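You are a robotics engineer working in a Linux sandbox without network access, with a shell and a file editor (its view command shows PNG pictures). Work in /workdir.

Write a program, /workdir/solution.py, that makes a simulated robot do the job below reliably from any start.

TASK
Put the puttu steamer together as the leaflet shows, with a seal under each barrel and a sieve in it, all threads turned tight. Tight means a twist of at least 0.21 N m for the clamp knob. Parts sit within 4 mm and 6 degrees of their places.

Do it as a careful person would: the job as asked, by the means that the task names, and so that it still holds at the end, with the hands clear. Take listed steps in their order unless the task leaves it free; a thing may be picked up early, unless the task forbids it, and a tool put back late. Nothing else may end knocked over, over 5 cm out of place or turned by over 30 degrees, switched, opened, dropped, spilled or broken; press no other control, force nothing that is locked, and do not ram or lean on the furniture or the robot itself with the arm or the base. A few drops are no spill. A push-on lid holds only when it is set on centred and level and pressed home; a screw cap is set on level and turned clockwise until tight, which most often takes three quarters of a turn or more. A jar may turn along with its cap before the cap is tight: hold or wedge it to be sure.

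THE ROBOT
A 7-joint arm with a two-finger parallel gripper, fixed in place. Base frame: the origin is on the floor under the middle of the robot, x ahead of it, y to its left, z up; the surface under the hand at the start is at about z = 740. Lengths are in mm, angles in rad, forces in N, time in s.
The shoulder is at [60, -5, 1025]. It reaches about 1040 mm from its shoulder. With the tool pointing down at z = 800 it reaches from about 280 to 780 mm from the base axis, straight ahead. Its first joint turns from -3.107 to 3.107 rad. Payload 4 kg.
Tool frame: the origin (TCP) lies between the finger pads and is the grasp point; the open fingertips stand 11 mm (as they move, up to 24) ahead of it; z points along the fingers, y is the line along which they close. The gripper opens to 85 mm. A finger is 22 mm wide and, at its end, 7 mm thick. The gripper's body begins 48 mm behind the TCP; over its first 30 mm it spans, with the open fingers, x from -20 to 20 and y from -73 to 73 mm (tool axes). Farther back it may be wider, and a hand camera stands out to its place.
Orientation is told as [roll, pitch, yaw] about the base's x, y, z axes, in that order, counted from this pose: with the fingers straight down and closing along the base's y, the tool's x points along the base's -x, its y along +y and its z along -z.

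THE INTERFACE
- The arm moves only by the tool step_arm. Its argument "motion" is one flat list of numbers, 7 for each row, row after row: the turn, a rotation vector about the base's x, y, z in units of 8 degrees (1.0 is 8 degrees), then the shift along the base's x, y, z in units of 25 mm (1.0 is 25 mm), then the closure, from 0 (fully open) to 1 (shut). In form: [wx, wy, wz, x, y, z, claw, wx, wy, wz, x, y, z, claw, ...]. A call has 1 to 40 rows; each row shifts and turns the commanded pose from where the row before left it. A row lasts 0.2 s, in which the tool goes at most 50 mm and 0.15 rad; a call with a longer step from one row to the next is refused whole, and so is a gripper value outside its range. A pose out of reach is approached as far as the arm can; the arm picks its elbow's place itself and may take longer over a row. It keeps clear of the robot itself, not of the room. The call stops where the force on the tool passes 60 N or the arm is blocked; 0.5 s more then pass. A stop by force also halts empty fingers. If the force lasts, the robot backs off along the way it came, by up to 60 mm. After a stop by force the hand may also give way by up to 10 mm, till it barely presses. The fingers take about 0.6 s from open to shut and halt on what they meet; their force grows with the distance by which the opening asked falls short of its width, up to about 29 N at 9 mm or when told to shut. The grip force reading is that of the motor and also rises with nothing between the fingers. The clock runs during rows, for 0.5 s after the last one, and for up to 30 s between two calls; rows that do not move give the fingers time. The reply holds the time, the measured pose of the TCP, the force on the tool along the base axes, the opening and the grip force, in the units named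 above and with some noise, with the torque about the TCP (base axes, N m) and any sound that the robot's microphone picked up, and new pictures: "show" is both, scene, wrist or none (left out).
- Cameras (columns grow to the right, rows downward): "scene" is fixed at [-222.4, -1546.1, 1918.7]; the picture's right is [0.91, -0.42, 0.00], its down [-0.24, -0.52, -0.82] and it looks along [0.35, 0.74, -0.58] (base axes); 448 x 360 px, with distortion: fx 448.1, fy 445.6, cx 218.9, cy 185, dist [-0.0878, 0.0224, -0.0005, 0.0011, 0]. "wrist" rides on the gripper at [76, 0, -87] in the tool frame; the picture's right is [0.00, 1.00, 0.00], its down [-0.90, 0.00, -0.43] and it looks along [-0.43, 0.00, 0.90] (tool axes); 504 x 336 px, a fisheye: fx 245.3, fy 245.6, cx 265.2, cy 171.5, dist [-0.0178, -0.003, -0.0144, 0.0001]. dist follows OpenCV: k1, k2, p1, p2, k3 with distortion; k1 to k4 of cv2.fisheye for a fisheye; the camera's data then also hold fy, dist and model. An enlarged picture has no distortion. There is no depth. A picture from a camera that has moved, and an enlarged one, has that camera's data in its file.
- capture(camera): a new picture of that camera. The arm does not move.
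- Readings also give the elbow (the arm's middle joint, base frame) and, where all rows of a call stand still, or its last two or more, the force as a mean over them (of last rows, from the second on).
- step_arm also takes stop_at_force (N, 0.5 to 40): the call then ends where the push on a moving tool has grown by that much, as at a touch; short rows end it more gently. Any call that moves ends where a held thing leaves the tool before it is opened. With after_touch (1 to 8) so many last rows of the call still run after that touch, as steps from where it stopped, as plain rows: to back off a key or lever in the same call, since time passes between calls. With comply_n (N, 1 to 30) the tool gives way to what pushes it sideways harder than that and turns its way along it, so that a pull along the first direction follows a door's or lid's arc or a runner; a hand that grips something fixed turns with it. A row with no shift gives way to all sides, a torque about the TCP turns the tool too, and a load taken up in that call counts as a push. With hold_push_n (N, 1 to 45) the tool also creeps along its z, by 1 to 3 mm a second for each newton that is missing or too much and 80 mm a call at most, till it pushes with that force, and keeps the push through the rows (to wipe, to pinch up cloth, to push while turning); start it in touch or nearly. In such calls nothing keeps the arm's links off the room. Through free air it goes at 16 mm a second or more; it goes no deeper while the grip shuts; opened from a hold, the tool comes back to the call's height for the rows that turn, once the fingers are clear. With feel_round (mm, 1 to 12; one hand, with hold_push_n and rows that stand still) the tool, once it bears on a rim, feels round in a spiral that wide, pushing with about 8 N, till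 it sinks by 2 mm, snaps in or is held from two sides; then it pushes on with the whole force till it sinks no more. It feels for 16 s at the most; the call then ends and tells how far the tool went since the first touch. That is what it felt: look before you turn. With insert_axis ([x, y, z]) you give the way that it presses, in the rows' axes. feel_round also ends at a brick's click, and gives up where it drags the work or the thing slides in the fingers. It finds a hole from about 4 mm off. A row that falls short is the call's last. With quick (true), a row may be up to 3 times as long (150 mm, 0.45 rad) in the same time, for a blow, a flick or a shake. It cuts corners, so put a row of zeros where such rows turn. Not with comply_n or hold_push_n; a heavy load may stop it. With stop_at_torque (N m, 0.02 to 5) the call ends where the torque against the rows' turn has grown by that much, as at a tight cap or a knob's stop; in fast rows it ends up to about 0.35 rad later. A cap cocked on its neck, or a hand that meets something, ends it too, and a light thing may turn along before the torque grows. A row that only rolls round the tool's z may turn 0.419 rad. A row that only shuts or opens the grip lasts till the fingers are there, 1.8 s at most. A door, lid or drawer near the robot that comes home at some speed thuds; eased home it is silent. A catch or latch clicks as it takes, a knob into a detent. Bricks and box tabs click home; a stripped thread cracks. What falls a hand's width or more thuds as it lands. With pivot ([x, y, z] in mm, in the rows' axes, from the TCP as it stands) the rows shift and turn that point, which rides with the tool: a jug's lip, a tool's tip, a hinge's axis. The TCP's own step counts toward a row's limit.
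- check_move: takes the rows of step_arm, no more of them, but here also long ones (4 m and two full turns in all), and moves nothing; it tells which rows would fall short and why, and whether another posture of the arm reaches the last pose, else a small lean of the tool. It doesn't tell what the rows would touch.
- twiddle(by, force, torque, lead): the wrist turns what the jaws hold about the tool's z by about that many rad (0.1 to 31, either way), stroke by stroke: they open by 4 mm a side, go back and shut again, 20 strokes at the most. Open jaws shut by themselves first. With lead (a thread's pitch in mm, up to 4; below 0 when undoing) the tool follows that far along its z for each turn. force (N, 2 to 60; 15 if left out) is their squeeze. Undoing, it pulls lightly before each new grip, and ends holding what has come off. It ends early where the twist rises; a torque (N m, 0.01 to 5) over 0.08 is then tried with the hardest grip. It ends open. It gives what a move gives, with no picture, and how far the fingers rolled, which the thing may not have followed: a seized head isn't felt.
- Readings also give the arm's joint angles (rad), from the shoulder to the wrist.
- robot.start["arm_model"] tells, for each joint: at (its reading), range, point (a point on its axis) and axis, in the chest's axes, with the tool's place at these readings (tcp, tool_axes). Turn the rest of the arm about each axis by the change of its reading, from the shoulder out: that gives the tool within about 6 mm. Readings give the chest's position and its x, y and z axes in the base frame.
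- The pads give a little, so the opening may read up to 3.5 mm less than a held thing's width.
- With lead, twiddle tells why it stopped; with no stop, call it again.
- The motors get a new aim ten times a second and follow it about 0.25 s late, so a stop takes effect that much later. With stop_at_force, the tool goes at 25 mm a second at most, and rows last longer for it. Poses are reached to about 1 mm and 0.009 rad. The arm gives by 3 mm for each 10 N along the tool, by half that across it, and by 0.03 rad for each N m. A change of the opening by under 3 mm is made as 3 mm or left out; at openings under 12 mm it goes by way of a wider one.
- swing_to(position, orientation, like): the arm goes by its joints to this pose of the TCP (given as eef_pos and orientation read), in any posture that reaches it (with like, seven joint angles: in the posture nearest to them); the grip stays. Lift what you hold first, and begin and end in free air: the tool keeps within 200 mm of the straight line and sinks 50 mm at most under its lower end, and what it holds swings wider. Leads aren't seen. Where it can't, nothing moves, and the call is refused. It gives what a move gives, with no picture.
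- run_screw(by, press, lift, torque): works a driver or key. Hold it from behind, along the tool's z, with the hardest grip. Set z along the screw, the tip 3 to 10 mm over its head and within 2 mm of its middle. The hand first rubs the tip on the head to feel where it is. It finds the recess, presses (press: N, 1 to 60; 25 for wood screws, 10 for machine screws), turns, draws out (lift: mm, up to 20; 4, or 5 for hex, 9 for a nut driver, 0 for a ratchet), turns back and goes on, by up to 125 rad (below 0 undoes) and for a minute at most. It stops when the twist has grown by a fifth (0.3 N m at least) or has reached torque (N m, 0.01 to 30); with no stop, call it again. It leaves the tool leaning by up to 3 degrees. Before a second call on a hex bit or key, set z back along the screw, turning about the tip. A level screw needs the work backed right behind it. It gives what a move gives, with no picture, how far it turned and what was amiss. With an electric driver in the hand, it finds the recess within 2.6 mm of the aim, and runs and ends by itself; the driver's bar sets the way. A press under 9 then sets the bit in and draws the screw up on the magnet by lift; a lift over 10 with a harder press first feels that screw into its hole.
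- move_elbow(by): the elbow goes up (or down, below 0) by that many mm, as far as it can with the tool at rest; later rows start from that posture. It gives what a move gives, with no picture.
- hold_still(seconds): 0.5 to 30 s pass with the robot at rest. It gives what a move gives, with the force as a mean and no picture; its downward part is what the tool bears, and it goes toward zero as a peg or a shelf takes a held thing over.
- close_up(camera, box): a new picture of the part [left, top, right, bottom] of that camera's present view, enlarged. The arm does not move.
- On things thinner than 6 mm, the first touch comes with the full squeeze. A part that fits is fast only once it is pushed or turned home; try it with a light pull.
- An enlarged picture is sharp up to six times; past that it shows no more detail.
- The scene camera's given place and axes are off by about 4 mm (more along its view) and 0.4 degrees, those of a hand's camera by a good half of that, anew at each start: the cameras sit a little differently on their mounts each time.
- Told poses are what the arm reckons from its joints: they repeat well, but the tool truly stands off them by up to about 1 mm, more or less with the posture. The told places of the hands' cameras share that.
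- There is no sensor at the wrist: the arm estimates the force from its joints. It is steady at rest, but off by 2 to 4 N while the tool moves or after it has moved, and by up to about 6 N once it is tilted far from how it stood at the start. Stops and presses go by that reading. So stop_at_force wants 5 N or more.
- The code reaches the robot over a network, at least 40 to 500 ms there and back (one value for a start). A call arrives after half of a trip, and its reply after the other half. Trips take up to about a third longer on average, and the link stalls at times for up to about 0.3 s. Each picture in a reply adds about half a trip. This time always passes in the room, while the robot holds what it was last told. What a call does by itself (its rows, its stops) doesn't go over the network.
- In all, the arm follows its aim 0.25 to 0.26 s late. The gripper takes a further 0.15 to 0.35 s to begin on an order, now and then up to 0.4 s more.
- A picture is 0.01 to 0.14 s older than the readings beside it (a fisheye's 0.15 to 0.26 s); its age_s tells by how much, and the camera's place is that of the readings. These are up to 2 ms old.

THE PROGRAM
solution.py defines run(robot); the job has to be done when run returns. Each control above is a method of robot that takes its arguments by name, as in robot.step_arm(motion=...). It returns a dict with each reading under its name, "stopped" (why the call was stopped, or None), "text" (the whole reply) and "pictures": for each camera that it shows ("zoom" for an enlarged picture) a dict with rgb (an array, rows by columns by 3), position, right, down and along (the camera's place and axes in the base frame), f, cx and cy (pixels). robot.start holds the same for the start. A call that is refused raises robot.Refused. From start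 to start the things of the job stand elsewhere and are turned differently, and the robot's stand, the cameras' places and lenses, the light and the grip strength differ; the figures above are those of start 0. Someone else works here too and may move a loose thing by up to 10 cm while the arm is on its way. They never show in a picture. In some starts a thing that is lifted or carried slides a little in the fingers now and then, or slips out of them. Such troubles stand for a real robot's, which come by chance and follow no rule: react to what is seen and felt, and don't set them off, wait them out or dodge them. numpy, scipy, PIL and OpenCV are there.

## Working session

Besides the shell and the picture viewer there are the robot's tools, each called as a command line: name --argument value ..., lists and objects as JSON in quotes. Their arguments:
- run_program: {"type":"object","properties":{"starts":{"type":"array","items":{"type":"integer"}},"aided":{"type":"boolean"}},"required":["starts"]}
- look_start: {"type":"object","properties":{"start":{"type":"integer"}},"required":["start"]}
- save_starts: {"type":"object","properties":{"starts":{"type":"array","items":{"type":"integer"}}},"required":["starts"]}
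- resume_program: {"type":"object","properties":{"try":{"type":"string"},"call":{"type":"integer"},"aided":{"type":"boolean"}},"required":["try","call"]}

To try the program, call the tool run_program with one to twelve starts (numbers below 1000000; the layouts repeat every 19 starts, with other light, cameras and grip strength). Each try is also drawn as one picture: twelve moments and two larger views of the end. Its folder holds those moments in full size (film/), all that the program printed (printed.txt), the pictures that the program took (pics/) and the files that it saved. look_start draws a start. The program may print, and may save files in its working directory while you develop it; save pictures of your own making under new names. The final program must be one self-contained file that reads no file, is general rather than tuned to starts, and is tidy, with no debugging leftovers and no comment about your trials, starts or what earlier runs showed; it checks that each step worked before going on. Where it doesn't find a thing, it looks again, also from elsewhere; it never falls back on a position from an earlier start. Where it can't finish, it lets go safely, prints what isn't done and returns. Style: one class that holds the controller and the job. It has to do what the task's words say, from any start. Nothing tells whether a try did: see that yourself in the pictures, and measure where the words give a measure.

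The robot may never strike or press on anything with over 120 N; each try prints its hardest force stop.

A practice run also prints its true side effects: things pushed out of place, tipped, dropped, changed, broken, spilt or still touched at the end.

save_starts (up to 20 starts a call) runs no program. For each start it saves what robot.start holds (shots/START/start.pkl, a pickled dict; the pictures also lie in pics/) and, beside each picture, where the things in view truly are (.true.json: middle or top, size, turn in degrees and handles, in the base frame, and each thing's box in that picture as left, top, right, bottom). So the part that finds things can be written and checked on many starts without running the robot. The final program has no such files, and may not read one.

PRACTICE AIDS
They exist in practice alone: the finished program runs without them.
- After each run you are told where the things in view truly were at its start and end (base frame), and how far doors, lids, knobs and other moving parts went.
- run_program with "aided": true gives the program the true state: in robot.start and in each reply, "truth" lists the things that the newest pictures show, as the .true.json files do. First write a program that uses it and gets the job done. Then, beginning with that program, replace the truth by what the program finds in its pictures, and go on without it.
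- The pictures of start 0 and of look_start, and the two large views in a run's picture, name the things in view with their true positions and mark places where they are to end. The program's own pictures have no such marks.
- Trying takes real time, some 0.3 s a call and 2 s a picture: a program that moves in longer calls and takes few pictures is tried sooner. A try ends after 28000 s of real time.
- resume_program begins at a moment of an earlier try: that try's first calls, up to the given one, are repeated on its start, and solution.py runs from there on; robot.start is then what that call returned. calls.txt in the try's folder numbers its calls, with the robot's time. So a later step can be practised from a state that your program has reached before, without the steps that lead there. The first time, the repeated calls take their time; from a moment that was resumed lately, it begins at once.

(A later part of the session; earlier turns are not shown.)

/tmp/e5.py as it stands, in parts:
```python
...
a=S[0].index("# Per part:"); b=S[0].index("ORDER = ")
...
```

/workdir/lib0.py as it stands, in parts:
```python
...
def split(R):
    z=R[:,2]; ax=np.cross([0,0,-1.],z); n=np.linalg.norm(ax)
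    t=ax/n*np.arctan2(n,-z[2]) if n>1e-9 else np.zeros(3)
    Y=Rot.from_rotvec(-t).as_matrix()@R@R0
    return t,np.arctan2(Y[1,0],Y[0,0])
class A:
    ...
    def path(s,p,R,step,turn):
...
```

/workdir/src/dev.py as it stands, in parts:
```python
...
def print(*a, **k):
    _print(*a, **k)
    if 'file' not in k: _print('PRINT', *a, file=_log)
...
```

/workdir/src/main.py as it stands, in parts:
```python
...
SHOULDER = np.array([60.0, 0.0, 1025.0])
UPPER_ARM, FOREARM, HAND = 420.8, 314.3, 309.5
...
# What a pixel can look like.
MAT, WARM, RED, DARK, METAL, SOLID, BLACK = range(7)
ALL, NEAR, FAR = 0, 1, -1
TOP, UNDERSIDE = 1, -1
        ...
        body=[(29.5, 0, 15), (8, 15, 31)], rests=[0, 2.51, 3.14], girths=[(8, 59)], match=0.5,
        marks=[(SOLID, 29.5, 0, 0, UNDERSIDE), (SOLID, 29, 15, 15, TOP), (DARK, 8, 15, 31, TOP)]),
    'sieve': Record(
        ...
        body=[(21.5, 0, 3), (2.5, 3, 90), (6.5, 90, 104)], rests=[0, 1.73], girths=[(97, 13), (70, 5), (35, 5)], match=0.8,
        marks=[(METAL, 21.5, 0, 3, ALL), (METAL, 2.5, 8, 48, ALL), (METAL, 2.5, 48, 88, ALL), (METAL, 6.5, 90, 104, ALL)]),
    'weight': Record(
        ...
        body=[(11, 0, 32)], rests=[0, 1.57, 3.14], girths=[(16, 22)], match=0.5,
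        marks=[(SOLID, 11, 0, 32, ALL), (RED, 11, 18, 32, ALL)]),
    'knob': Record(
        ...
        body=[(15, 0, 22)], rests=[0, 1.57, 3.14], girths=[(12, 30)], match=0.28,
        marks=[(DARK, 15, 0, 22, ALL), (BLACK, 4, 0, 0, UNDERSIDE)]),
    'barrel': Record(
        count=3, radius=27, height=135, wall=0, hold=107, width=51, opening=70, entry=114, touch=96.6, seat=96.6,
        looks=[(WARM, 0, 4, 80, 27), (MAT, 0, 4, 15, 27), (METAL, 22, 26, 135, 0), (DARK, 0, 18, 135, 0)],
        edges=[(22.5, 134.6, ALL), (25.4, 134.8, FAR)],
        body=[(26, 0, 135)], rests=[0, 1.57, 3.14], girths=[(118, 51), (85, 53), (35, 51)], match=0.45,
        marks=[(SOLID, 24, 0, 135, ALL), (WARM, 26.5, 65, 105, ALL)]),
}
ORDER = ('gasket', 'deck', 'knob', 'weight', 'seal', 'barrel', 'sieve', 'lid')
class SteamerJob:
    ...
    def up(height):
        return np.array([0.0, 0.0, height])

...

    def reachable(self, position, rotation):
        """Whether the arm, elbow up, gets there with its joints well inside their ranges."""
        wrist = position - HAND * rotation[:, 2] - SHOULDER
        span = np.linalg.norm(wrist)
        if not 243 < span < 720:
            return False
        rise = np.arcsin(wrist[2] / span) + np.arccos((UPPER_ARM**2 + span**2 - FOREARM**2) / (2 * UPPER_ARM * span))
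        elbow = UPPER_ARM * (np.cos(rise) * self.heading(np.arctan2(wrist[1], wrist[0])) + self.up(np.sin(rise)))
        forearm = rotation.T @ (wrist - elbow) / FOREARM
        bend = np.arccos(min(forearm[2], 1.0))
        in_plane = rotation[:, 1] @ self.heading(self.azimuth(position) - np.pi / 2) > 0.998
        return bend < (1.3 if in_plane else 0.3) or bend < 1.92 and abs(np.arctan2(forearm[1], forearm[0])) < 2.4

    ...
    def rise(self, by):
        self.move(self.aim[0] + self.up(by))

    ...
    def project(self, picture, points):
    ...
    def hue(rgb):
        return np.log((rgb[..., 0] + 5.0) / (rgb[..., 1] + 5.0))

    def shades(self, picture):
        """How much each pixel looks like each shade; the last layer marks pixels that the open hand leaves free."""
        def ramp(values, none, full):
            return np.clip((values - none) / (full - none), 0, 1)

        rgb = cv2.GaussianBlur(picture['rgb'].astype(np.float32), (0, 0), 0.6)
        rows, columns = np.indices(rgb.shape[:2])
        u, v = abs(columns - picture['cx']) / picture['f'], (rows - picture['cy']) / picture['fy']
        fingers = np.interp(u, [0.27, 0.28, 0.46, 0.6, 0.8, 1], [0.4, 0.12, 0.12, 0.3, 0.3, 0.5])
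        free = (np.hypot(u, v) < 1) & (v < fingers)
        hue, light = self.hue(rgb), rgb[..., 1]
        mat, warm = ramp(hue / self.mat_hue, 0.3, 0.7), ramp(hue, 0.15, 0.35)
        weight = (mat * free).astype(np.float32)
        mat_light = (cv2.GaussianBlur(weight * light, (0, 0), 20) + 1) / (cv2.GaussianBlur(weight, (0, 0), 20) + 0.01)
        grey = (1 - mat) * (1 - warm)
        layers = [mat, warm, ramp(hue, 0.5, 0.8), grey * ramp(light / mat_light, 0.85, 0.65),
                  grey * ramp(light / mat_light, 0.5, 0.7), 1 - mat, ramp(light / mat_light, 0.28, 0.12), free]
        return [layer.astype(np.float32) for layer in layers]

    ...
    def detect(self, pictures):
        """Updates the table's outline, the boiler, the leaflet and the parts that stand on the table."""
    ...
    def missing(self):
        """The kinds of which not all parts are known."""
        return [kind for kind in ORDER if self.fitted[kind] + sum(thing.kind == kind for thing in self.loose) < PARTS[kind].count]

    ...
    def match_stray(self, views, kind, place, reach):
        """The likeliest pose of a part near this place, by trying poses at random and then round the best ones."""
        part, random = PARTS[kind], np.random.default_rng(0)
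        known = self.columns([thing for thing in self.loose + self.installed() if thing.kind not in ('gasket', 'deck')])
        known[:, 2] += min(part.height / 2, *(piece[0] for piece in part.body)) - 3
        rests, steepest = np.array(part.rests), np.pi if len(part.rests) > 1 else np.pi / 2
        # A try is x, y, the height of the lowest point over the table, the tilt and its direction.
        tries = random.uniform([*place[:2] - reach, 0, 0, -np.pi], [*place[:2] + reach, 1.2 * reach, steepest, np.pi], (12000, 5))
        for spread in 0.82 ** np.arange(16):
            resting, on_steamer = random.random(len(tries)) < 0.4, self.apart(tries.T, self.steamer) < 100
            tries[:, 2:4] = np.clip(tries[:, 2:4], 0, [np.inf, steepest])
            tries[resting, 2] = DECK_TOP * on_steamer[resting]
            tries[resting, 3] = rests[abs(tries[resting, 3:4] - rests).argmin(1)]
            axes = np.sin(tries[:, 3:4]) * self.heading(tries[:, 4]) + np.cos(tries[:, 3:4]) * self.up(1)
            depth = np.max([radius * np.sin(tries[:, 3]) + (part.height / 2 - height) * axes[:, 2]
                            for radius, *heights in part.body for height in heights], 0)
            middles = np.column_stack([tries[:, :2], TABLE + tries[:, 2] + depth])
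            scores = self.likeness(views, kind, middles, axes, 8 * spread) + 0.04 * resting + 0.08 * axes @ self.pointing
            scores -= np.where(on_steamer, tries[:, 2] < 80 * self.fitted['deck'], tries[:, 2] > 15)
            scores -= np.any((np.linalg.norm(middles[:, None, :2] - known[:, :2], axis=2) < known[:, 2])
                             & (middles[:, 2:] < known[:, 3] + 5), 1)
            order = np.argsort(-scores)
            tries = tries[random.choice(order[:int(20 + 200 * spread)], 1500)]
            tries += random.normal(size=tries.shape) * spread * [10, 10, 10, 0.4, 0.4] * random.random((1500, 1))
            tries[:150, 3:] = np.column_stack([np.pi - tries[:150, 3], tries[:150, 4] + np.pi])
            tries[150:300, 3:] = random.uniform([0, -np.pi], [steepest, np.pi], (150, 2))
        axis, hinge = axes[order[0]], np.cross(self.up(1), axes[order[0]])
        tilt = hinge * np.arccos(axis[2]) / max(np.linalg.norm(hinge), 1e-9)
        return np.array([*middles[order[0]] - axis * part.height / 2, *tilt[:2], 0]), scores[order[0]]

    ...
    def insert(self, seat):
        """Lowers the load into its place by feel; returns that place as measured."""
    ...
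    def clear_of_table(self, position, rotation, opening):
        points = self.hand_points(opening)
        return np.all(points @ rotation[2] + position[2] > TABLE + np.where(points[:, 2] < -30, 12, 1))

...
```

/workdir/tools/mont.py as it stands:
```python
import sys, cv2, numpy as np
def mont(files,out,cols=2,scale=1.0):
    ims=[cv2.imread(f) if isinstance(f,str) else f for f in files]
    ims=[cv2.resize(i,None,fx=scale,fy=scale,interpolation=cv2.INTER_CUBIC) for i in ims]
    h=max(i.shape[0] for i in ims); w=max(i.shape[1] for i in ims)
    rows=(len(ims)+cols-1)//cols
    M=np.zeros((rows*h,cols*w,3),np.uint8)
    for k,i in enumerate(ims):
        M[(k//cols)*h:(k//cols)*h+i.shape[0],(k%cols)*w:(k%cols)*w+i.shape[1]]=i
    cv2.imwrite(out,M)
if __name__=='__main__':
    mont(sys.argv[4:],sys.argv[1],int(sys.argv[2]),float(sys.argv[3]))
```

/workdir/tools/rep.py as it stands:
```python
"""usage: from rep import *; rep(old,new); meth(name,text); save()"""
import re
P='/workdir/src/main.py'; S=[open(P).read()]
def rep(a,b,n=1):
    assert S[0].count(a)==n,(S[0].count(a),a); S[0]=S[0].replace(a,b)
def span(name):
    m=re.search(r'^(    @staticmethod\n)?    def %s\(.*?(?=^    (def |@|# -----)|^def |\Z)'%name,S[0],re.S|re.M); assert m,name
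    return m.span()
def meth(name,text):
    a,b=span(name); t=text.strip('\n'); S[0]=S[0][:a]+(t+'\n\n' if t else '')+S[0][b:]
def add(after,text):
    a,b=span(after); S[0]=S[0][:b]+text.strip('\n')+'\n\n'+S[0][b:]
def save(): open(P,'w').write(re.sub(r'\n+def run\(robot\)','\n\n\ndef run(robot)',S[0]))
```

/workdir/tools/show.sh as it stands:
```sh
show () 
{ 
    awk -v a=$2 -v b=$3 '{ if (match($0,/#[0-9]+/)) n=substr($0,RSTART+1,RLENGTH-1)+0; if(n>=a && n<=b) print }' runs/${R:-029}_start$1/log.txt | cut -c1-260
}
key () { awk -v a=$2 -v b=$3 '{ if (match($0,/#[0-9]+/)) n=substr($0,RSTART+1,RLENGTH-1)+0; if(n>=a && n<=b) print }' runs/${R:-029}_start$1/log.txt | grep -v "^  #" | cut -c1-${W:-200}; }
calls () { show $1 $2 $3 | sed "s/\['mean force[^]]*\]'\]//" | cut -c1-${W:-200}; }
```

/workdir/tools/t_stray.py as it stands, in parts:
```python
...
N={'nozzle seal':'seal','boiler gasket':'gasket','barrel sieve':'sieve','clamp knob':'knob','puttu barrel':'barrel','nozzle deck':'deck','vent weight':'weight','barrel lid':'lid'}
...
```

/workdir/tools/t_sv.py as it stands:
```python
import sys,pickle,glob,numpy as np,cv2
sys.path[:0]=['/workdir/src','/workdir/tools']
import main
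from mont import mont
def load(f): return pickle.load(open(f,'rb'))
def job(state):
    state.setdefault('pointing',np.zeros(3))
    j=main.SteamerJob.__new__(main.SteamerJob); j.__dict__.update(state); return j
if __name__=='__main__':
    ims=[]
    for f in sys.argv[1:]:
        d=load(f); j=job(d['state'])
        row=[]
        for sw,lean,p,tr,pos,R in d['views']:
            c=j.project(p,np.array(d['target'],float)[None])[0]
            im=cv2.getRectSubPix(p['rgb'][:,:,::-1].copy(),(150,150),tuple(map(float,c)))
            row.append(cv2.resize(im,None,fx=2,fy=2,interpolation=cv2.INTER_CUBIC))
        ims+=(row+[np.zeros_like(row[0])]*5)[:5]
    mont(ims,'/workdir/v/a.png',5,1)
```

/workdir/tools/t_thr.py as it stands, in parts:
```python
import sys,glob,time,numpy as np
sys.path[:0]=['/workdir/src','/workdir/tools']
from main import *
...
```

```bash
cd /workdir; ls tools; cat > /tmp/e3.py <<'EOF'
import sys; sys.path.insert(0,'/workdir/tools')
from rep import *
rep("MAT, WARM, RED, DARK, METAL, SOLID, BLACK = range(7)","MAT, WARM, RED, DARK, METAL, SOLID, BLACK, DIM = range(8)")
rep("looks=[(WARM, 0, 4, 80, 27), (MAT, 0, 4, 15, 27), (METAL, 22, 26, 135, 0), (DARK, 0, 18, 135, 0)],","looks=[(WARM, 0, 4, 80, 27), (METAL, 22, 26, 135, 0), (DIM, 0, 18, 135, 0)],")
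rep("""        layers = [mat, warm, ramp(hue, 0.5, 0.8), grey * ramp(light / mat_light, 0.85, 0.65),
                  grey * ramp(light / mat_light, 0.5, 0.7), 1 - mat, ramp(light / mat_light, 0.28, 0.12), free]
""","""        dark, metal = grey * ramp(light / mat_light, 0.85, 0.65), grey * ramp(light / mat_light, 0.5, 0.7)
        layers = [mat, warm, ramp(hue, 0.5, 0.8), dark, metal, 1 - mat, ramp(light / mat_light, 0.28, 0.12), mat + dark, free]
""")
rep("marks=[(SOLID, 24, 0, 135, ALL), (WARM, 26.5, 65, 105, ALL)]),","marks=[(SOLID, 24, 0, 135, ALL), (WARM, 26.5, 65, 105, ALL), (SOLID, 26.5, 135, 135, TOP)]),")
rep("""        wrist = position - HAND * rotation[:, 2] - SHOULDER
        span = np.linalg.norm(wrist)
        if not 243 < span < 720:
""","""        wrist = position - HAND * rotation[:, 2] - SHOULDER
        span = np.linalg.norm(wrist)
        if span > 720 or np.linalg.norm(wrist.clip([-np.inf, -np.inf, 0])) < 243:
""")
rep('"""Whether the arm, elbow up, gets there with its joints well inside their ranges."""','"""Whether the arm, elbow up, gets there from above with its joints well inside their ranges."""')
rep("+ 0.04 * resting + 0.08 * axes @ self.pointing","+ 0.04 * resting + 0.3 * (axes @ self.pointing).clip(max=0)")
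rep("""and self.reachable(position, rotation) \\
                        and self.reachable(position + self.up(150), rotation):""","""and self.roomy(position, rotation, 30):""")
rep("""            if abs(swivel - np.pi) < 2.7 and self.clear_of_table(position, rotation, width) \\
                    and self.reachable(position, rotation) and self.reachable(position + self.up(200), rotation):""","""            if abs(swivel - np.pi) < 2.7 and self.clear_of_table(position, rotation, width) and self.roomy(position, rotation, 60):""")
add('reachable','''
    def roomy(self, position, rotation, back):
        """Whether the arm can get there, draw the tool back so far, and rise."""
        drawn = position - back * rotation[:, 2]
        return all(self.reachable(place, rotation) for place in (position, drawn, drawn + self.up(160)))
''')
save()
EOF
python3 /tmp/e3.py; python3 tools/t_thr.py 'runs/036_start*/stray_*barrel.pkl' 2>&1 | awk 'NR<28' | cut -c1-130
```

```text
__pycache__
ba.py
cal1.py
det0.py
det1.py
geo.py
last.sh
m1.py
m2.py
m3.py
mk.sh
mont.py
rep.py
show.sh
t_b.py
t_bar.py
t_bar2.py
t_chart.py
t_det.py
t_load.py
t_load2.py
t_stray.py
t_sus.py
t_sv.py
t_thr.py
036_start1/stray_1006_barrel.pkl         n4 s 0.18 [537. -63. 846.] tilt 90 
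036_start1/stray_1056_barrel.pkl         n4 s 0.15 [ 509. -110.  859.] tilt 82 
036_start1/stray_1098_barrel.pkl         n4 s 0.24 [514. -93. 846.] tilt 90 
036_start1/stray_1146_barrel.pkl         n4 s 0.17 [ 506. -117.  860.] tilt 78 
036_start1/stray_593_barrel.pkl          n4 s 0.88 [426. 328. 766.] tilt 90 err [-0. -1.  0.] /90
036_start1/stray_679_barrel.pkl          n4 s 0.86 [410. 251. 766.] tilt 90 err [ 1. -1.  0.] /90
036_start1/stray_732_barrel.pkl          n4 s 0.93 [537. 226. 808.] tilt 0 err [-0. -0. -0.] /0
036_start1/stray_752_barrel.pkl          n4 s 0.16 [537. 227. 808.] tilt 0 err [ 0.  1. -0.] /0
036_start1/stray_768_barrel.pkl          n4 s 0.21 [537. 226. 808.] tilt 0 err [ 0.  0. -0.] /0
036_start1/stray_784_barrel.pkl          n4 s 0.20 [537. -63. 846.] tilt 90 
036_start1/stray_850_barrel.pkl          n4 s 0.15 [ 507. -112.  860.] tilt 80 
036_start1/stray_898_barrel.pkl          n4 s 0.16 [ 506. -116.  860.] tilt 78 
036_start1/stray_952_barrel.pkl          n4 s 0.19 [538. -63. 846.] tilt 90 
036_start11/stray_629_barrel.pkl         n4 s 1.04 [572.  81. 766.] tilt 90 err [1. 2. 0.] /90
036_start11/stray_728_barrel.pkl         n4 s 0.56 [682. 449. 808.] tilt 0 err [-2.  1. -0.] /0
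036_start11/stray_746_barrel.pkl         n4 s 0.27 [704. 610. 766.] tilt 90 
036_start11/stray_764_barrel.pkl         n4 s 0.27 [182. 493. 766.] tilt 90 
036_start11/stray_783_barrel.pkl         n3 s 0.20 [786. 598. 766.] tilt 90 
036_start11/stray_801_barrel.pkl         n4 s 0.31 [273. 600. 766.] tilt 90 
036_start11/stray_813_barrel.pkl         n4 s 0.17 [409. -53. 854.] tilt 90 
036_start14/stray_1010_barrel.pkl        n4 s 0.83 [533. 303. 808.] tilt 0 err [ 1. -0. -0.] /0
036_start14/stray_1026_barrel.pkl        n4 s 0.30 [533. 303. 808.] tilt 0 err [ 1.  0. -0.] /0
036_start14/stray_1042_barrel.pkl        n4 s 0.39 [549. 549. 766.] tilt 90 
036_start14/stray_1054_barrel.pkl        n4 s 0.21 [ 459. -112.  860.] tilt 80 
036_start14/stray_1098_barrel.pkl        n4 s 0.85 [534. 302. 808.] tilt 0 err [ 2. -1. -0.] /0
036_start14/stray_1114_barrel.pkl        n4 s 0.31 [533. 303. 808.] tilt 0 err [ 1.  0. -0.] /0
036_start14/stray_1132_barrel.pkl        n4 s 0.40 [552. 550. 766.] tilt 90 
```

```bash
cd /workdir; sed -i 's/girths=\[(118, 51), (85, 53), (35, 51)\], match=0.45/girths=[(118, 51), (85, 53), (35, 51)], match=0.5/' src/main.py; ls shots/0 shots/0/pics; cat > tools/t_det2.py <<'EOF'
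"""detect() on the first survey of every run folder given, against the saved truth of its layout"""
import sys,glob,pickle,json,re; sys.path[:0]=['/workdir/src','/workdir/tools']
from t_sv import *
from t_stray import N
from main import *
from concurrent.futures import ProcessPoolExecutor
def truth(st):
    out=[]
    for f in glob.glob(f'shots/{st%19}/**/*.true.json',recursive=True):
        d=json.load(open(f)); d=d if isinstance(d,list) else d.get('things',d)
        out+=[(N[t['name']],np.array(t['centre'])) for t in d if t['name'] in N]
    return out
def one(f):
    st=int(f.split('start')[1].split('/')[0]); pics=load(f)
    j=job(dict(mount=np.zeros(6),leaflet=None,steamer=None,fitted=dict.fromkeys(ORDER,0)))
    hues=j.hue(np.array([p['rgb'] for p in pics[:2]])); j.mat_hue=np.median(hues[hues<-0.2])
    j.detect(pics); T=truth(st)
    odd=[(t.kind,t.pose[:2].astype(int).tolist()) for t in j.loose if t.kind!='knob' and not any(k==t.kind and np.hypot(*(c[:2]-t.pose[:2]))<(20 if k=='deck' else 9) for k,c in T)]
    return f'{f[5:]:28s} missing {j.missing()} odd {odd}'
if __name__=='__main__':
    fs={}
    for d in sorted(sum([glob.glob(a) for a in sys.argv[1:]],[])):
        s=sorted(glob.glob(d+'/survey*.pkl'),key=lambda f:int(re.findall(r'\d+',f)[-1]))
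        if s: fs[int(d.split('start')[1])]=s[0]
    with ProcessPoolExecutor(2) as ex:
        for t in ex.map(one,[fs[k] for k in sorted(fs)]): print(t)
EOF
python3 tools/t_det2.py 'runs/025_*' 'runs/02[7-9]_*' 'runs/03[4-6]_*'
```

```text
shots/0:
pics
start.pkl

shots/0/pics:
000_scene.json
000_scene.png
000_scene.true.json
000_wrist.json
000_wrist.png
000_wrist.true.json
036_start0/survey16.pkl      missing [] odd []
036_start1/survey16.pkl      missing [] odd []
036_start2/survey16.pkl      missing [] odd [('lid', [-46, -768]), ('sieve', [-81, -648])]
036_start3/survey16.pkl      missing [] odd []
036_start4/survey22.pkl      missing [] odd []
029_start5/survey18.pkl      missing [] odd [('sieve', [343, -666])]
029_start6/survey16.pkl      missing [] odd []
036_start7/survey20.pkl      missing [] odd []
036_start8/survey16.pkl      missing [] odd []
029_start9/survey16.pkl      missing [] odd []
028_start10/survey16.pkl     missing [] odd []
036_start11/survey20.pkl     missing [] odd []
027_start12/survey16.pkl     missing [] odd []
029_start13/survey16.pkl     missing [] odd []
036_start14/survey26.pkl     missing [] odd []
029_start15/survey16.pkl     missing [] odd []
036_start16/survey22.pkl     missing [] odd []
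029_start18/survey16.pkl     missing [] odd []
```

```bash
cd /workdir; . tools/show.sh; R=036; W=200; key 3 240 330 | grep -E "DROP|MATCH|PLAN_R|SET_D|PRINT|NEWPL|SUSP|FIT" | head -8; W=260; calls 3 283 292 | grep "^  #" | head -8;  W=200; key 8 494 600 | grep -E "DROP|MATCH|PLAN_R|SET_D|PRINT|NEWPL|SUSP|FIT" | head -8; ls runs/036_start3/stray* runs/036_start8/stray*weight* | head -20
```

```text
DROP ('weight', 0) #241 12 of 15 [ 368.6 -383.   919.8]
PRINT (forced) the weight left the fingers
SUSPECTS #273 t600.4 []
MATCH_STRAY #281 t623.0 ('weight', 4, 'score 0.55', array([ 398.99, -385.92,  839.01]), 90, [([400.0, -386.0, 839.0], 90)])
FIT 031_locate_deck_deck #283 share 0.68 at [ 373.88 -402.34  824.  ] d [-0.04  0.16  0.  ] [ 0.    0.   -0.01] err [ 0.01 -0.8   0.  ]
PLAN_RESCUE #283 t628.6 ('weight', array([ -0.85, 512.37, 855.91,   3.84,   0.1 ,  -0.  ]), 22)
PRINT the fingers met something on their way to the weight
SUSPECTS #320 t688.0 []
  #284 t629.9 rows2  p[365.6, -391.6, 1005.5] F[1.4, 0.5, -0.6] T-0.17 w85.2 j7 0.037 e[127, -85, 1432] 
  #285 t632.9 rows10  p[391.0, -384.6, 915.9] F[1.0, 1.9, -1.9] T-0.1 w37.6 j7 0.744 e[177, -182, 1386] 
  #286 t633.9 rows2 {'stop_at_force': 9} p[391.0, -384.7, 916.0] F[0.8, 2.3, -2.0] T-0.11 w37.6 j7 0.744 e[177, -182, 1386] 
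  #287 t636.6 rows14 {'stop_at_force': 9} p[395.5, -385.7, 877.9] F[1.7, 1.3, 0.7] T-0.06 w38.0 j7 0.728 e[188, -200, 1372] ['stopped in row 11: the force on the tool changed by as much as was asked; the commanded pose now lies on the r']
  #288 t637.7 rows1  p[395.5, -385.7, 877.8] F[2.1, 0.5, -0.4] T-0.05 w46.0 j7 0.728 e[188, -200, 1372] 
  #289 t639.1 rows4  p[395.4, -385.8, 912.3] F[1.4, 1.0, -1.0] T-0.03 w46.0 j7 0.728 e[178, -187, 1383] 
  #290 t640.3 rows3  p[395.3, -385.8, 912.1] F[1.5, 1.0, -1.2] T0.0 w46.0 j7 0.728 e[178, -187, 1383] 
  #291 t643.6 rows11  p[301.4, -235.1, 1112.5] F[2.0, -0.1, -1.2] T-0.11 w84.8 j7 0.051 e[9, 58, 1438] 
DROP ('weight', 0) #495 12 of 20 [422.1  30.3 914. ]
PRINT (forced) the weight left the fingers
SUSPECTS #531 t1095.8 []
MATCH_STRAY #539 t1118.3 ('weight', 4, 'score 0.36', array([400.91,  51.76, 854.84]), 84, [([407.0, 59.0, 844.0], 0)])
FIT 038_locate_deck_deck #545 share 0.66 at [450.32 -21.81 824.  ] d [0.22 0.13 0.  ] [ 0.    0.   -0.04] err [ 0.72 -0.82  0.  ]
PRINT no weight is to be seen
SUSPECTS #581 t1182.9 []
MATCH_STRAY #593 t1212.2 ('weight', 4, 'score 0.12', array([282.96,  89.33, 754.03]), 102, [])
runs/036_start3/stray_281_weight.pkl
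runs/036_start3/stray_328_weight.pkl
runs/036_start3/stray_389_weight.pkl
runs/036_start3/stray_440_weight.pkl
runs/036_start3/stray_495_weight.pkl
runs/036_start3/stray_542_weight.pkl
runs/036_start3/stray_595_weight.pkl
runs/036_start3/stray_648_weight.pkl
runs/036_start3/stray_707_weight.pkl
runs/036_start8/stray_539_weight.pkl
runs/036_start8/stray_593_weight.pkl
runs/036_start8/stray_651_weight.pkl
runs/036_start8/stray_693_weight.pkl
runs/036_start8/stray_751_weight.pkl
runs/036_start8/stray_791_weight.pkl
runs/036_start8/stray_839_weight.pkl
runs/036_start8/stray_881_weight.pkl
runs/036_start8/stray_939_weight.pkl
```

```bash
cd /workdir; python3 - <<'EOF'
import sys,glob; sys.path[:0]=['/workdir/src','/workdir/tools']
from t_sv import *
ims=[]
for f,c in (('runs/036_start8/stray_539_weight.pkl',[407,59,844.]),('runs/036_start3/stray_281_weight.pkl',[400,-386,839.])):
    d=load(f); j=job(d['state'])
    for v in d['views']:
        p=v[2]; q=j.project(p,np.array([c]))[0]
        ims.append(cv2.resize(cv2.getRectSubPix(p['rgb'][:,:,::-1].copy(),(120,120),tuple(map(float,q))),None,fx=3,fy=3,interpolation=cv2.INTER_CUBIC))
mont(ims,'/workdir/v/a.png',4,1)
EOF
python3 tools/t_thr.py 'runs/036_start[38]/stray_*weight.pkl' 'runs/036_start16/stray_[2-4]*weight.pkl' 2>&1 | cut -c1-130
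```

```text
036_start3/stray_281_weight.pkl          n4 s 0.55 [ 399. -386.  839.] tilt 90 err [-1.  0.  0.] /90
036_start3/stray_328_weight.pkl          n4 s 0.55 [ 399. -386.  839.] tilt 90 err [-1. -0.  0.] /90
036_start3/stray_389_weight.pkl          n4 s 0.56 [ 417. -389.  839.] tilt 90 err [17. -3.  0.] /90
036_start3/stray_440_weight.pkl          n4 s 0.54 [ 417. -389.  839.] tilt 90 err [17. -3.  0.] /90
036_start3/stray_495_weight.pkl          n4 s 0.56 [ 416. -390.  839.] tilt 90 err [16. -3.  0.] /90
036_start3/stray_542_weight.pkl          n4 s 0.55 [ 399. -387.  839.] tilt 90 err [-1. -0.  0.] /90
036_start3/stray_595_weight.pkl          n4 s 0.55 [ 399. -388.  839.] tilt 90 err [-1. -1.  0.] /90
036_start3/stray_648_weight.pkl          n4 s 0.55 [ 399. -387.  839.] tilt 90 err [-1. -0.  0.] /90
036_start3/stray_707_weight.pkl          n4 s 0.55 [ 417. -390.  839.] tilt 90 err [17. -3.  0.] /90
036_start8/stray_539_weight.pkl          n4 s 0.36 [401.  52. 855.] tilt 84 err [-6. -7. 11.] /0
036_start8/stray_593_weight.pkl          n4 s 0.12 [283.  89. 754.] tilt 102 
036_start8/stray_651_weight.pkl          n4 s 0.12 [271.  89. 760.] tilt 155 
036_start8/stray_693_weight.pkl          n4 s 0.30 [407.  59. 845.] tilt 4 err [-0. -0.  1.] /0
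036_start8/stray_751_weight.pkl          n4 s 0.35 [401.  53. 855.] tilt 89 err [-6. -6. 11.] /0
036_start8/stray_791_weight.pkl          n4 s 0.12 [280.  91. 754.] tilt 78 
036_start8/stray_839_weight.pkl          n4 s 0.33 [400.  52. 854.] tilt 78 err [-7. -7. 10.] /0
036_start8/stray_881_weight.pkl          n4 s 0.12 [278.  90. 754.] tilt 82 
036_start8/stray_939_weight.pkl          n4 s 0.11 [295.  95. 766.] tilt 159 
036_start16/stray_295_weight.pkl         n4 s 0.23 [ 260. -130.  756.] tilt 180 
036_start16/stray_339_weight.pkl         n4 s 0.23 [ 259. -130.  756.] tilt 180 
036_start16/stray_397_weight.pkl         n4 s 0.17 [ 286. -109.  759.] tilt 146 
036_start16/stray_453_weight.pkl         n4 s 0.21 [ 260. -130.  756.] tilt 180 
036_start16/stray_495_weight.pkl         n4 s 0.17 [ 286. -110.  759.] tilt 146 
```

View /workdir/v/a.png

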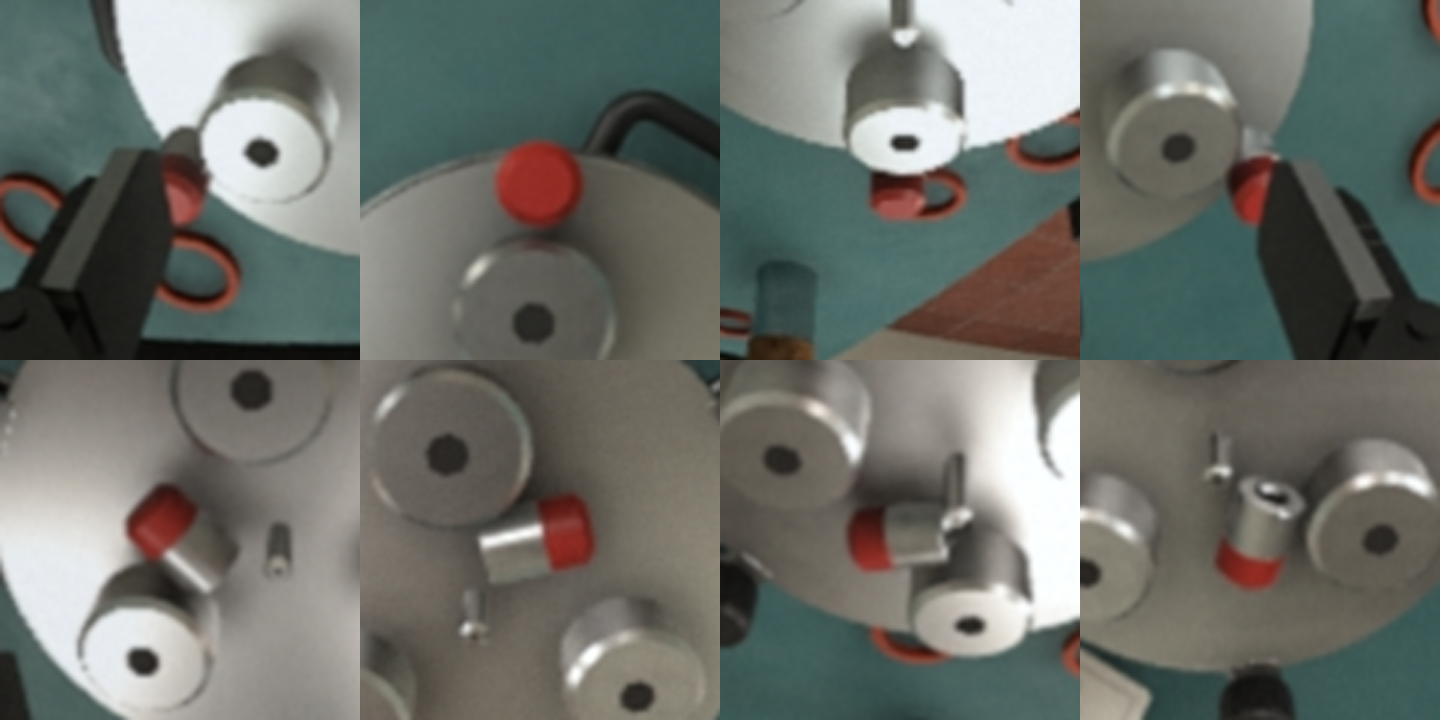

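```bash
cd /workdir; ls runs/*/stray_*.pkl | sed 's/.*_//' | sort | uniq -c; cat > /tmp/e4.py <<'EOF'
import sys; sys.path.insert(0,'/workdir/tools')
from rep import *
rep("MAT, WARM, RED, DARK, METAL, SOLID, BLACK, DIM = range(8)","MAT, WARM, RED, DARK, METAL, SOLID, BLACK, DIM, EDGE = range(9)")
rep("""        layers = [mat, warm, ramp(hue, 0.5, 0.8), dark, metal, 1 - mat, ramp(light / mat_light, 0.28, 0.12), mat + dark, free]
""","""        slope = np.hypot(*np.gradient(np.log(rgb + 15), axis=(0, 1))).max(2)
        layers = [mat, warm, ramp(hue, 0.5, 0.8), dark, metal, 1 - mat, ramp(light / mat_light, 0.28, 0.12),
                  mat + dark, ramp(slope, 0.02, 0.08), free]
""")
rep("marks=[(SOLID, 11, 0, 32, ALL), (RED, 11, 18, 32, ALL)]),","marks=[(SOLID, 11, 0, 32, ALL), (RED, 11, 18, 32, ALL), (EDGE, 13, -2, 34, ALL)]),")
save()
EOF
python3 /tmp/e4.py; python3 tools/t_thr.py 'runs/*/stray_*weight.pkl' 2>&1 | cut -c1-130
```

```text
    205 barrel.pkl
      7 deck.pkl
      4 gasket.pkl
    187 knob.pkl
      7 lid.pkl
      7 seal.pkl
     31 sieve.pkl
     53 weight.pkl
028_start0/stray_0_weight.pkl            n4 s 1.72 [ 740. -289.  751.] tilt 90 err [0. 1. 0.] /90
028_start10/stray_0_weight.pkl           n4 s 1.54 [685. 391. 751.] tilt 90 err [-1. -0.  0.] /89
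028_start3/stray_0_weight.pkl            n3 s 1.96 [ 185. -868.  751.] tilt 90 err [ 0. -1.  0.] /89
028_start7/stray_0_weight.pkl            n4 s 1.82 [ 606. -481.  751.] tilt 90 err [-0.  1.  0.] /89
033_start6/stray_113_weight.pkl          n4 s 1.74 [ 622. -239.  756.] tilt 0 err [-0. -0.  0.] /0
033_start6/stray_28_weight.pkl           n4 s 1.73 [451.  36. 756.] tilt 0 err [ 1. -0.  0.] /0
033_start6/stray_75_weight.pkl           n4 s 1.62 [446. -90. 751.] tilt 90 err [ 0. -0.  0.] /90
035_start4/stray_377_weight.pkl          n4 s 1.28 [532. -25. 871.] tilt 54 err [-2.  6.  1.] /0
035_start4/stray_423_weight.pkl          n4 s 1.69 [565. 231. 751.] tilt 90 err [0. 0. 0.] /90
035_start4/stray_465_weight.pkl          n4 s 1.71 [536. 190. 751.] tilt 90 err [1. 0. 0.] /90
035_start4/stray_513_weight.pkl          n4 s 1.68 [493. 189. 751.] tilt 90 err [0. 0. 0.] /90
035_start4/stray_563_weight.pkl          n4 s 1.76 [479. 197. 751.] tilt 90 err [1. 0. 0.] /89
035_start4/stray_615_weight.pkl          n4 s 1.69 [529. 170. 751.] tilt 90 err [0. 1. 0.] /89
035_start4/stray_673_weight.pkl          n4 s 1.67 [573. 225. 751.] tilt 90 err [ 0. -0.  0.] /90
036_start1/stray_385_weight.pkl          n4 s 1.53 [472. -67. 842.] tilt 0 err [ 0. -0. -2.] /0
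036_start1/stray_453_weight.pkl          n4 s 1.73 [511. 151. 756.] tilt 0 err [ 1. -1.  0.] /0
036_start11/stray_388_weight.pkl         n4 s -0.05 [196. 492. 751.] tilt 90 
036_start11/stray_406_weight.pkl         n4 s 0.16 [463. 587. 751.] tilt 90 
036_start11/stray_424_weight.pkl         n4 s 0.13 [293. 588. 760.] tilt 4 
036_start11/stray_440_weight.pkl         n4 s 0.57 [292. 282. 759.] tilt 160 
036_start11/stray_454_weight.pkl         n4 s 1.05 [ 471. -101.  839.] tilt 90 err [-1.  1.  0.] /90
036_start11/stray_495_weight.pkl         n4 s 1.81 [ 601. -388.  756.] tilt 0 err [0. 1. 0.] /0
036_start16/stray_295_weight.pkl         n4 s 0.47 [ 265. -131.  754.] tilt 80 
036_start16/stray_339_weight.pkl         n4 s 0.41 [ 262. -131.  756.] tilt 180 
036_start16/stray_397_weight.pkl         n4 s 0.28 [ 287. -115.  767.] tilt 0 
036_start16/stray_453_weight.pkl         n4 s 0.46 [ 266. -132.  754.] tilt 79 
036_start16/stray_495_weight.pkl         n4 s 0.42 [ 266. -132.  758.] tilt 170 
036_start16/stray_551_weight.pkl         n4 s 0.30 [ 287. -114.  766.] tilt 3 
036_start16/stray_589_weight.pkl         n4 s 0.41 [ 263. -131.  756.] tilt 180 
036_start16/stray_631_weight.pkl         n4 s 0.46 [ 265. -131.  754.] tilt 78 
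036_start16/stray_689_weight.pkl         n4 s 0.43 [ 252. -124.  754.] tilt 77 
036_start3/stray_281_weight.pkl          n4 s 0.98 [ 399. -386.  839.] tilt 90 err [-1.  0.  0.] /90
036_start3/stray_328_weight.pkl          n4 s 0.99 [ 399. -386.  838.] tilt 90 err [-1. -0. -1.] /90
036_start3/stray_389_weight.pkl          n4 s 1.00 [ 399. -386.  837.] tilt 90 err [-1. -0. -2.] /90
036_start3/stray_440_weight.pkl          n4 s 0.98 [ 399. -386.  837.] tilt 90 err [-1. -0. -2.] /90
036_start3/stray_495_weight.pkl          n4 s 0.99 [ 399. -387.  839.] tilt 90 err [-1. -0.  0.] /90
036_start3/stray_542_weight.pkl          n4 s 0.98 [ 399. -387.  839.] tilt 90 err [-1. -0.  0.] /90
036_start3/stray_595_weight.pkl          n4 s 1.01 [ 399. -388.  837.] tilt 91 err [-1. -1. -2.] /90
036_start3/stray_648_weight.pkl          n4 s 0.96 [ 399. -388.  837.] tilt 90 err [-1. -1. -2.] /90
036_start3/stray_707_weight.pkl          n4 s 0.98 [ 399. -387.  838.] tilt 92 err [-1. -0. -1.] /90
036_start4/stray_371_weight.pkl          n4 s 1.12 [557.  21. 837.] tilt 89 err [ 0.  2. -2.] /89
036_start4/stray_416_weight.pkl          n4 s 1.71 [646. 271. 756.] tilt 0 err [-1.  1.  0.] /0
036_start7/stray_425_weight.pkl          n4 s 1.68 [ 321. -121.  756.] tilt 0 err [-1.  1.  0.] /0
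036_start7/stray_489_weight.pkl          n4 s 1.81 [ 287. -349.  756.] tilt 0 err [-0.  0.  0.] /0
036_start8/stray_539_weight.pkl          n4 s 0.60 [400.  53. 854.] tilt 84 err [-7. -6. 10.] /0
036_start8/stray_593_weight.pkl          n4 s 0.30 [273.  88. 755.] tilt 107 
036_start8/stray_651_weight.pkl          n4 s 0.54 [401.  52. 854.] tilt 95 err [-6. -7. 10.] /0
036_start8/stray_693_weight.pkl          n4 s 0.28 [277.  90. 754.] tilt 78 
036_start8/stray_751_weight.pkl          n4 s 0.54 [407.  60. 845.] tilt 1 err [-0.  1.  1.] /0
036_start8/stray_791_weight.pkl          n4 s 0.26 [274.  92. 756.] tilt 0 
036_start8/stray_839_weight.pkl          n4 s 0.55 [407.  59. 845.] tilt 2 err [ 0. -0.  1.] /0
036_start8/stray_881_weight.pkl          n4 s 0.60 [401.  54. 854.] tilt 85 err [-6. -5. 10.] /0
036_start8/stray_939_weight.pkl          n4 s 0.31 [277.  91. 754.] tilt 78 
```

```bash
cd /workdir; (time python3 tools/t_thr.py 'runs/*/stray_*lid.pkl' 'runs/*/stray_*sieve.pkl' 'runs/028*/stray_*knob.pkl' 'runs/036_start[2478]/stray_*knob.pkl' 'runs/036_start0/stray_[123]*knob.pkl' 'runs/035_start2/stray_[12]*knob.pkl') > /tmp/before.txt 2>&1
cp src/main.py /tmp/main_noedge.py
cat > /tmp/e5.py <<'EOF'
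import sys; sys.path.insert(0,'/workdir/tools')
from rep import *
rep("(BLACK, 4, 0, 0, UNDERSIDE)]","(BLACK, 4, 0, 0, UNDERSIDE), (EDGE, 17, -2, 24, ALL)]")
rep("(DARK, 8, 15, 31, TOP)]","(DARK, 8, 15, 31, TOP), (EDGE, 31.5, -2, 17, ALL)]")
rep("(METAL, 6.5, 90, 104, ALL)]","(METAL, 6.5, 90, 104, ALL), (EDGE, 23.5, -2, 5, ALL)]")
save()
EOF
python3 /tmp/e5.py;  python3 tools/t_thr.py 'runs/*/stray_*lid.pkl' 'runs/*/stray_*sieve.pkl' 'runs/028*/stray_*knob.pkl' 'runs/036_start[2478]/stray_*knob.pkl' 'runs/036_start0/stray_[123]*knob.pkl' 'runs/035_start2/stray_[12]*knob.pkl' > /tmp/after.txt; paste <(cut -c1-110 /tmp/before.txt | sed 's/stray_//; s/.pkl *n. s//; s/tilt//; s/  */ /g' | awk '{printf "%-78s\n",$0}') <(cut -c44-110 /tmp/after.txt | sed 's/tilt//; s/  */ /g')
```

```text
028_start0/5_knob 0.46 [685. 421. 755.] 90 err [-2. -0. 0.] /88               	 s 0.85 [685. 421. 755.] 90 err [-2. -0. 0.] /88
028_start10/6_knob 0.63 [854. 347. 751.] 180 err [-2. -0. 0.] /180            	 s 1.18 [856. 345. 751.] 180 err [-0. -2. 0.] /180
028_start3/6_knob 0.56 [ 937. -477. 754.] 172 err [ 3. -0. 3.] /180           	 s 0.99 [ 936. -478. 751.] 180 err [ 2. -1. 0.] /180
028_start7/6_knob 0.66 [ 669. -411. 755.] 90 err [-1. 1. 0.] /88              	 s 1.24 [ 669. -411. 755.] 90 err [-1. 1. 0.] /88
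036_start2/175_knob 1.09 [ 137. -400. 751.] 180                               	 s 1.69 [ 137. -400. 751.] 180 
036_start2/272_knob 0.42 [ 551. -216. 757.] 76                                	 s 0.96 [ 550. -216. 755.] 90 
036_start2/320_knob 1.15 [ 517. -202. 751.] 180                               	 s 1.75 [ 517. -202. 751.] 180 
036_start2/377_knob 0.42 [ 583. -176. 757.] 76                                	 s 0.94 [ 582. -175. 755.] 90 
036_start2/418_knob 0.42 [ 583. -175. 757.] 76                                	 s 0.93 [ 584. -176. 757.] 76 
036_start2/468_knob 1.14 [ 527. -174. 751.] 180                               	 s 1.74 [ 527. -174. 751.] 180 
036_start2/527_knob 0.43 [ 585. -172. 757.] 76                                	 s 0.98 [ 585. -172. 757.] 77 
036_start2/564_knob 0.41 [ 585. -172. 757.] 76                                	 s 0.95 [ 585. -172. 757.] 76 
036_start4/221_knob 0.44 [ 497. -431. 751.] 0                                 	 s 1.05 [ 497. -431. 751.] 0 
036_start4/259_knob 0.43 [ 441. -416. 751.] 0                                 	 s 1.05 [ 441. -416. 751.] 0 
036_start7/209_knob 0.60 [ 479. -260. 839.] 0 err [0. 1. 0.] /1               	 s 1.13 [ 479. -260. 839.] 0 err [0. 1. 0.] /1
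036_start7/279_knob 0.57 [ 461. -448. 751.] 0 err [0. 0. 0.] /0               	 s 1.20 [ 461. -448. 751.] 0 err [-0. 0. 0.] /0
036_start8/107_knob 0.38 [266. 13. 755.] 90                                   	 s 1.07 [262. 13. 751.] 0 
036_start8/207_knob 1.09 [ 508. -208. 751.] 180 err [-0. -0. 0.] /180         	 s 1.72 [ 508. -208. 751.] 180 err [-0. -0. 0.] /180
036_start8/215_knob 0.38 [266. 13. 755.] 90                                   	 s 1.09 [263. 13. 751.] 0 
036_start8/265_knob 1.08 [ 508. -208. 751.] 180 err [-0. -0. 0.] /180         	 s 1.68 [ 508. -208. 751.] 180 err [-0. -0. 0.] /180
036_start8/273_knob 0.47 [ 316. -223. 751.] 0                                 	 s 1.08 [ 316. -223. 751.] 0 
036_start8/376_knob 0.38 [ 486. -349. 757.] 76                                	 s 0.92 [ 485. -348. 755.] 90 
036_start8/427_knob 0.49 [ 510. -349. 751.] 0                                 	 s 1.12 [ 510. -349. 751.] 0 
036_start0/197_knob -0.09 [ 358. -156. 755.] 90                               	 s -0.16 [ 355. -149. 759.] 105 
036_start0/219_knob -0.03 [641. 418. 763.] 43                                 	 s 0.17 [642. 416. 766.] 35 
036_start0/237_knob -0.09 [712. 540. 751.] 0                                  	 s -0.03 [712. 540. 751.] 0 
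036_start0/255_knob 0.08 [714. 390. 755.] 90                                  	 s 0.18 [649. 424. 766.] 28 
036_start0/267_knob 0.17 [ 466. -238. 769.] 29                                	 s 0.42 [ 467. -236. 769.] 24 
036_start0/311_knob 0.06 [ 353. -101. 843.] 90                                	 s -0.02 [ 353. -101. 843.] 90 
036_start0/331_knob 0.02 [644. 416. 768.] 33                                  	 s 0.19 [640. 420. 761.] 36 
036_start0/349_knob -0.02 [626. 461. 755.] 90                                 	 s -0.01 [711. 539. 751.] 1 
036_start0/369_knob 0.11 [714. 390. 755.] 90                                  	 s 0.03 [702. 393. 770.] 97 
036_start0/381_knob 0.18 [ 468. -238. 769.] 30                                	 s 0.48 [ 467. -238. 772.] 74 
035_start2/111_knob 0.37 [ 134. -322. 755.] 90                                	 s 0.89 [ 138. -317. 755.] 90 
035_start2/142_knob 0.43 [ 134. -322. 755.] 90                                	 s 0.94 [ 138. -317. 755.] 90 
035_start2/175_knob 0.45 [ 134. -318. 755.] 90                                	 s 0.94 [ 136. -316. 755.] 90 
035_start2/214_knob 0.41 [ 136. -317. 755.] 90                                	 s 0.89 [ 136. -317. 755.] 90 
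035_start2/259_knob 0.43 [ 136. -317. 758.] 94                                	 s 0.90 [ 137. -317. 755.] 90 
035_start2/298_knob 0.41 [ 135. -318. 755.] 90                                	 s 0.94 [ 137. -317. 755.] 90 
028_start0/4_lid 1.36 [ 586. -632. 756.] 0 err [-2. 1. -0.] /0                	 s 1.78 [ 586. -632. 756.] 0 err [-2. 1. -0.] /0
028_start10/2_lid 0.66 [ 825. -501. 757.] 144 err [-2. 1. 1.] /144            	 s 1.07 [ 826. -503. 757.] 144 err [-1. -1. 1.] /144
028_start3/5_lid 0.74 [ 86. -838. 756.] 180 err [-1. 0. -0.] /180             	 s 1.33 [ 86. -837. 756.] 180 err [-1. 1. -0.] /180
028_start7/5_lid 0.72 [ 613. -690. 757.] 144 err [-3. 2. 1.] /144             	 s 1.30 [ 613. -690. 757.] 144 err [-3. 2. 1.] /144
036_start11/1094_lid 1.42 [ 410. -337. 756.] 0 err [ 0. 1. -0.] /0            	 s 1.99 [ 410. -338. 756.] 0 err [ 0. -0. -0.] /0
036_start11/1160_lid 1.42 [ 380. -423. 756.] 0 err [-0. 1. -0.] /0            	 s 2.02 [ 380. -423. 756.] 0 err [-0. 1. -0.] /0
036_start7/1049_lid 1.37 [ 310. -432. 756.] 0 err [-0. 0. -0.] /0             	 s 1.97 [ 310. -432. 756.] 0 err [-0. 0. -0.] /0
028_start0/1_sieve 1.46 [777. 405. 755.] 99 err [-1. 1. 1.] /99               	 s 1.75 [777. 405. 755.] 99 err [-1. 1. 1.] /99
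028_start0/3_sieve 1.52 [ 553. -215. 787.] 55 err [-1. 1. 0.] /54             	 s 2.03 [ 553. -215. 788.] 54 err [-1. 1. 1.] /54
028_start10/1_sieve 1.08 [529. 277. 758.] 96 err [-1. -3. 2.] /96             	 s 1.20 [530. 279. 755.] 99 err [ 0. -1. -1.] /96
028_start10/5_sieve 1.66 [ 414. -297. 755.] 99 err [-1. 1. -0.] /97           	 s 2.06 [ 414. -297. 755.] 97 err [-1. 1. 0.] /97
028_start3/2_sieve 1.74 [ -29. -815. 755.] 99 err [-1. -1. 1.] /99            	 s 2.18 [ -30. -815. 755.] 99 err [-2. -1. 1.] /99
028_start3/4_sieve 1.63 [737. -86. 755.] 99 err [-2. -1. 1.] /99              	 s 1.98 [740. -85. 754.] 98 err [1. 0. 0.] /99
028_start7/1_sieve 1.55 [ 581. -763. 755.] 99 err [ 0. -2. 1.] /99            	 s 1.83 [ 581. -762. 755.] 99 err [ 0. -1. 1.] /99
028_start7/4_sieve 1.61 [ 382. -491. 755.] 99 err [-1. 2. 1.] /99             	 s 2.08 [ 382. -491. 755.] 99 err [-1. 2. 1.] /99
031_start13/35_sieve 1.12 [ 356. -324. 792.] 0 err [-1. 0. 0.] /0             	 s 1.75 [ 356. -324. 792.] 0 err [-1. 0. 0.] /0
036_start11/1018_sieve 0.80 [ 711. -450. 792.] 0 err [ 0. -1. 0.] /0          	 s 1.37 [ 711. -450. 792.] 0 err [ 0. -1. 0.] /0
036_start11/887_sieve 1.53 [ 527. -261. 755.] 99 err [-0. 1. 1.] /99          	 s 1.99 [ 527. -262. 755.] 99 err [0. 0. 1.] /99
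036_start11/979_sieve 1.73 [ 520. -296. 755.] 99 err [1. 1. 1.] /99           	 s 2.19 [ 520. -296. 755.] 99 err [1. 1. 1.] /99
036_start4/1036_sieve 0.89 [ 710. -449. 792.] 0 err [-1. -0. 0.] /0           	 s 1.44 [ 711. -449. 792.] 0 err [-0. 0. 0.] /0
036_start4/1052_sieve 1.59 [ 486. -560. 755.] 99 err [-0. -0. 1.] /99         	 s 2.11 [ 487. -560. 755.] 99 err [ 1. -0. 1.] /99
036_start4/1137_sieve 1.70 [ 370. -475. 755.] 99 err [0. 1. 1.] /99           	 s 2.13 [ 370. -476. 755.] 99 err [ 0. -0. 1.] /99
036_start4/1186_sieve 0.76 [ 664. -525. 792.] 0 err [ 1. -0. 0.] /0           	 s 1.40 [ 664. -525. 792.] 0 err [ 1. -0. 0.] /0
036_start4/1194_sieve 0.70 [559. -19. 875.] 176                               	 s 0.72 [482. -39. 843.] 99 
036_start4/1246_sieve 0.40 [416. -58. 796.] 15                                	 s 0.80 [538. -88. 906.] 66 err [17. 29. -5.] /0
036_start4/1290_sieve 0.53 [573. 12. 877.] 138                                	 s 0.71 [ 556. -145. 839.] 96 
036_start4/1332_sieve 0.45 [420. -61. 796.] 17                                	 s 0.80 [ 543. -139. 841.] 99 
036_start4/1386_sieve 0.65 [559. -20. 874.] 176                               	 s 0.83 [540. -95. 903.] 147 err [19. 22. -8.] /0
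036_start4/1428_sieve 0.38 [ 460. -100. 847.] 96                              	 s 0.88 [ 514. -165. 785.] 131 
036_start4/1484_sieve 0.30 [422. -70. 792.] 0                                 	 s 0.70 [ 556. -144. 840.] 95 
036_start4/1538_sieve 0.47 [420. -61. 796.] 17                                	 s 0.81 [554. -6. 884.] 65 
036_start4/801_sieve 1.62 [ 486. -560. 755.] 99 err [ 0. -0. 1.] /99          	 s 2.09 [ 486. -560. 755.] 99 err [ 0. -0. 1.] /99
036_start4/888_sieve 1.64 [ 486. -560. 755.] 99 err [-0. -0. 1.] /99          	 s 2.14 [ 486. -560. 755.] 99 err [ 0. -0. 1.] /99
036_start4/904_sieve 1.61 [ 614. -448. 755.] 99 err [ 0. -1. 1.] /99          	 s 2.04 [ 614. -448. 755.] 99 err [ 0. -1. 1.] /99
036_start4/973_sieve 1.62 [ 517. -328. 755.] 99 err [-1. 1. 1.] /99           	 s 2.01 [ 518. -328. 754.] 98 err [-0. 1. 0.] /99
036_start4/981_sieve 1.64 [ 486. -561. 755.] 99 err [-0. -1. 1.] /99          	 s 2.16 [ 487. -560. 755.] 99 err [1. 0. 1.] /99
036_start7/916_sieve 1.71 [ 622. -444. 755.] 99 err [-0. -0. 1.] /99          	 s 2.10 [ 621. -444. 755.] 99 err [-1. -0. 1.] /99
036_start7/981_sieve 1.04 [ 461. -500. 795.] 0 err [-1. -1. 3.] /0            	 s 1.69 [ 462. -500. 792.] 0 err [ 0. -1. 0.] /0
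                                                                              	
real	0m52.299s                                                                	
user	1m38.460s                                                                	
sys	0m4.684s                                                                  	
```

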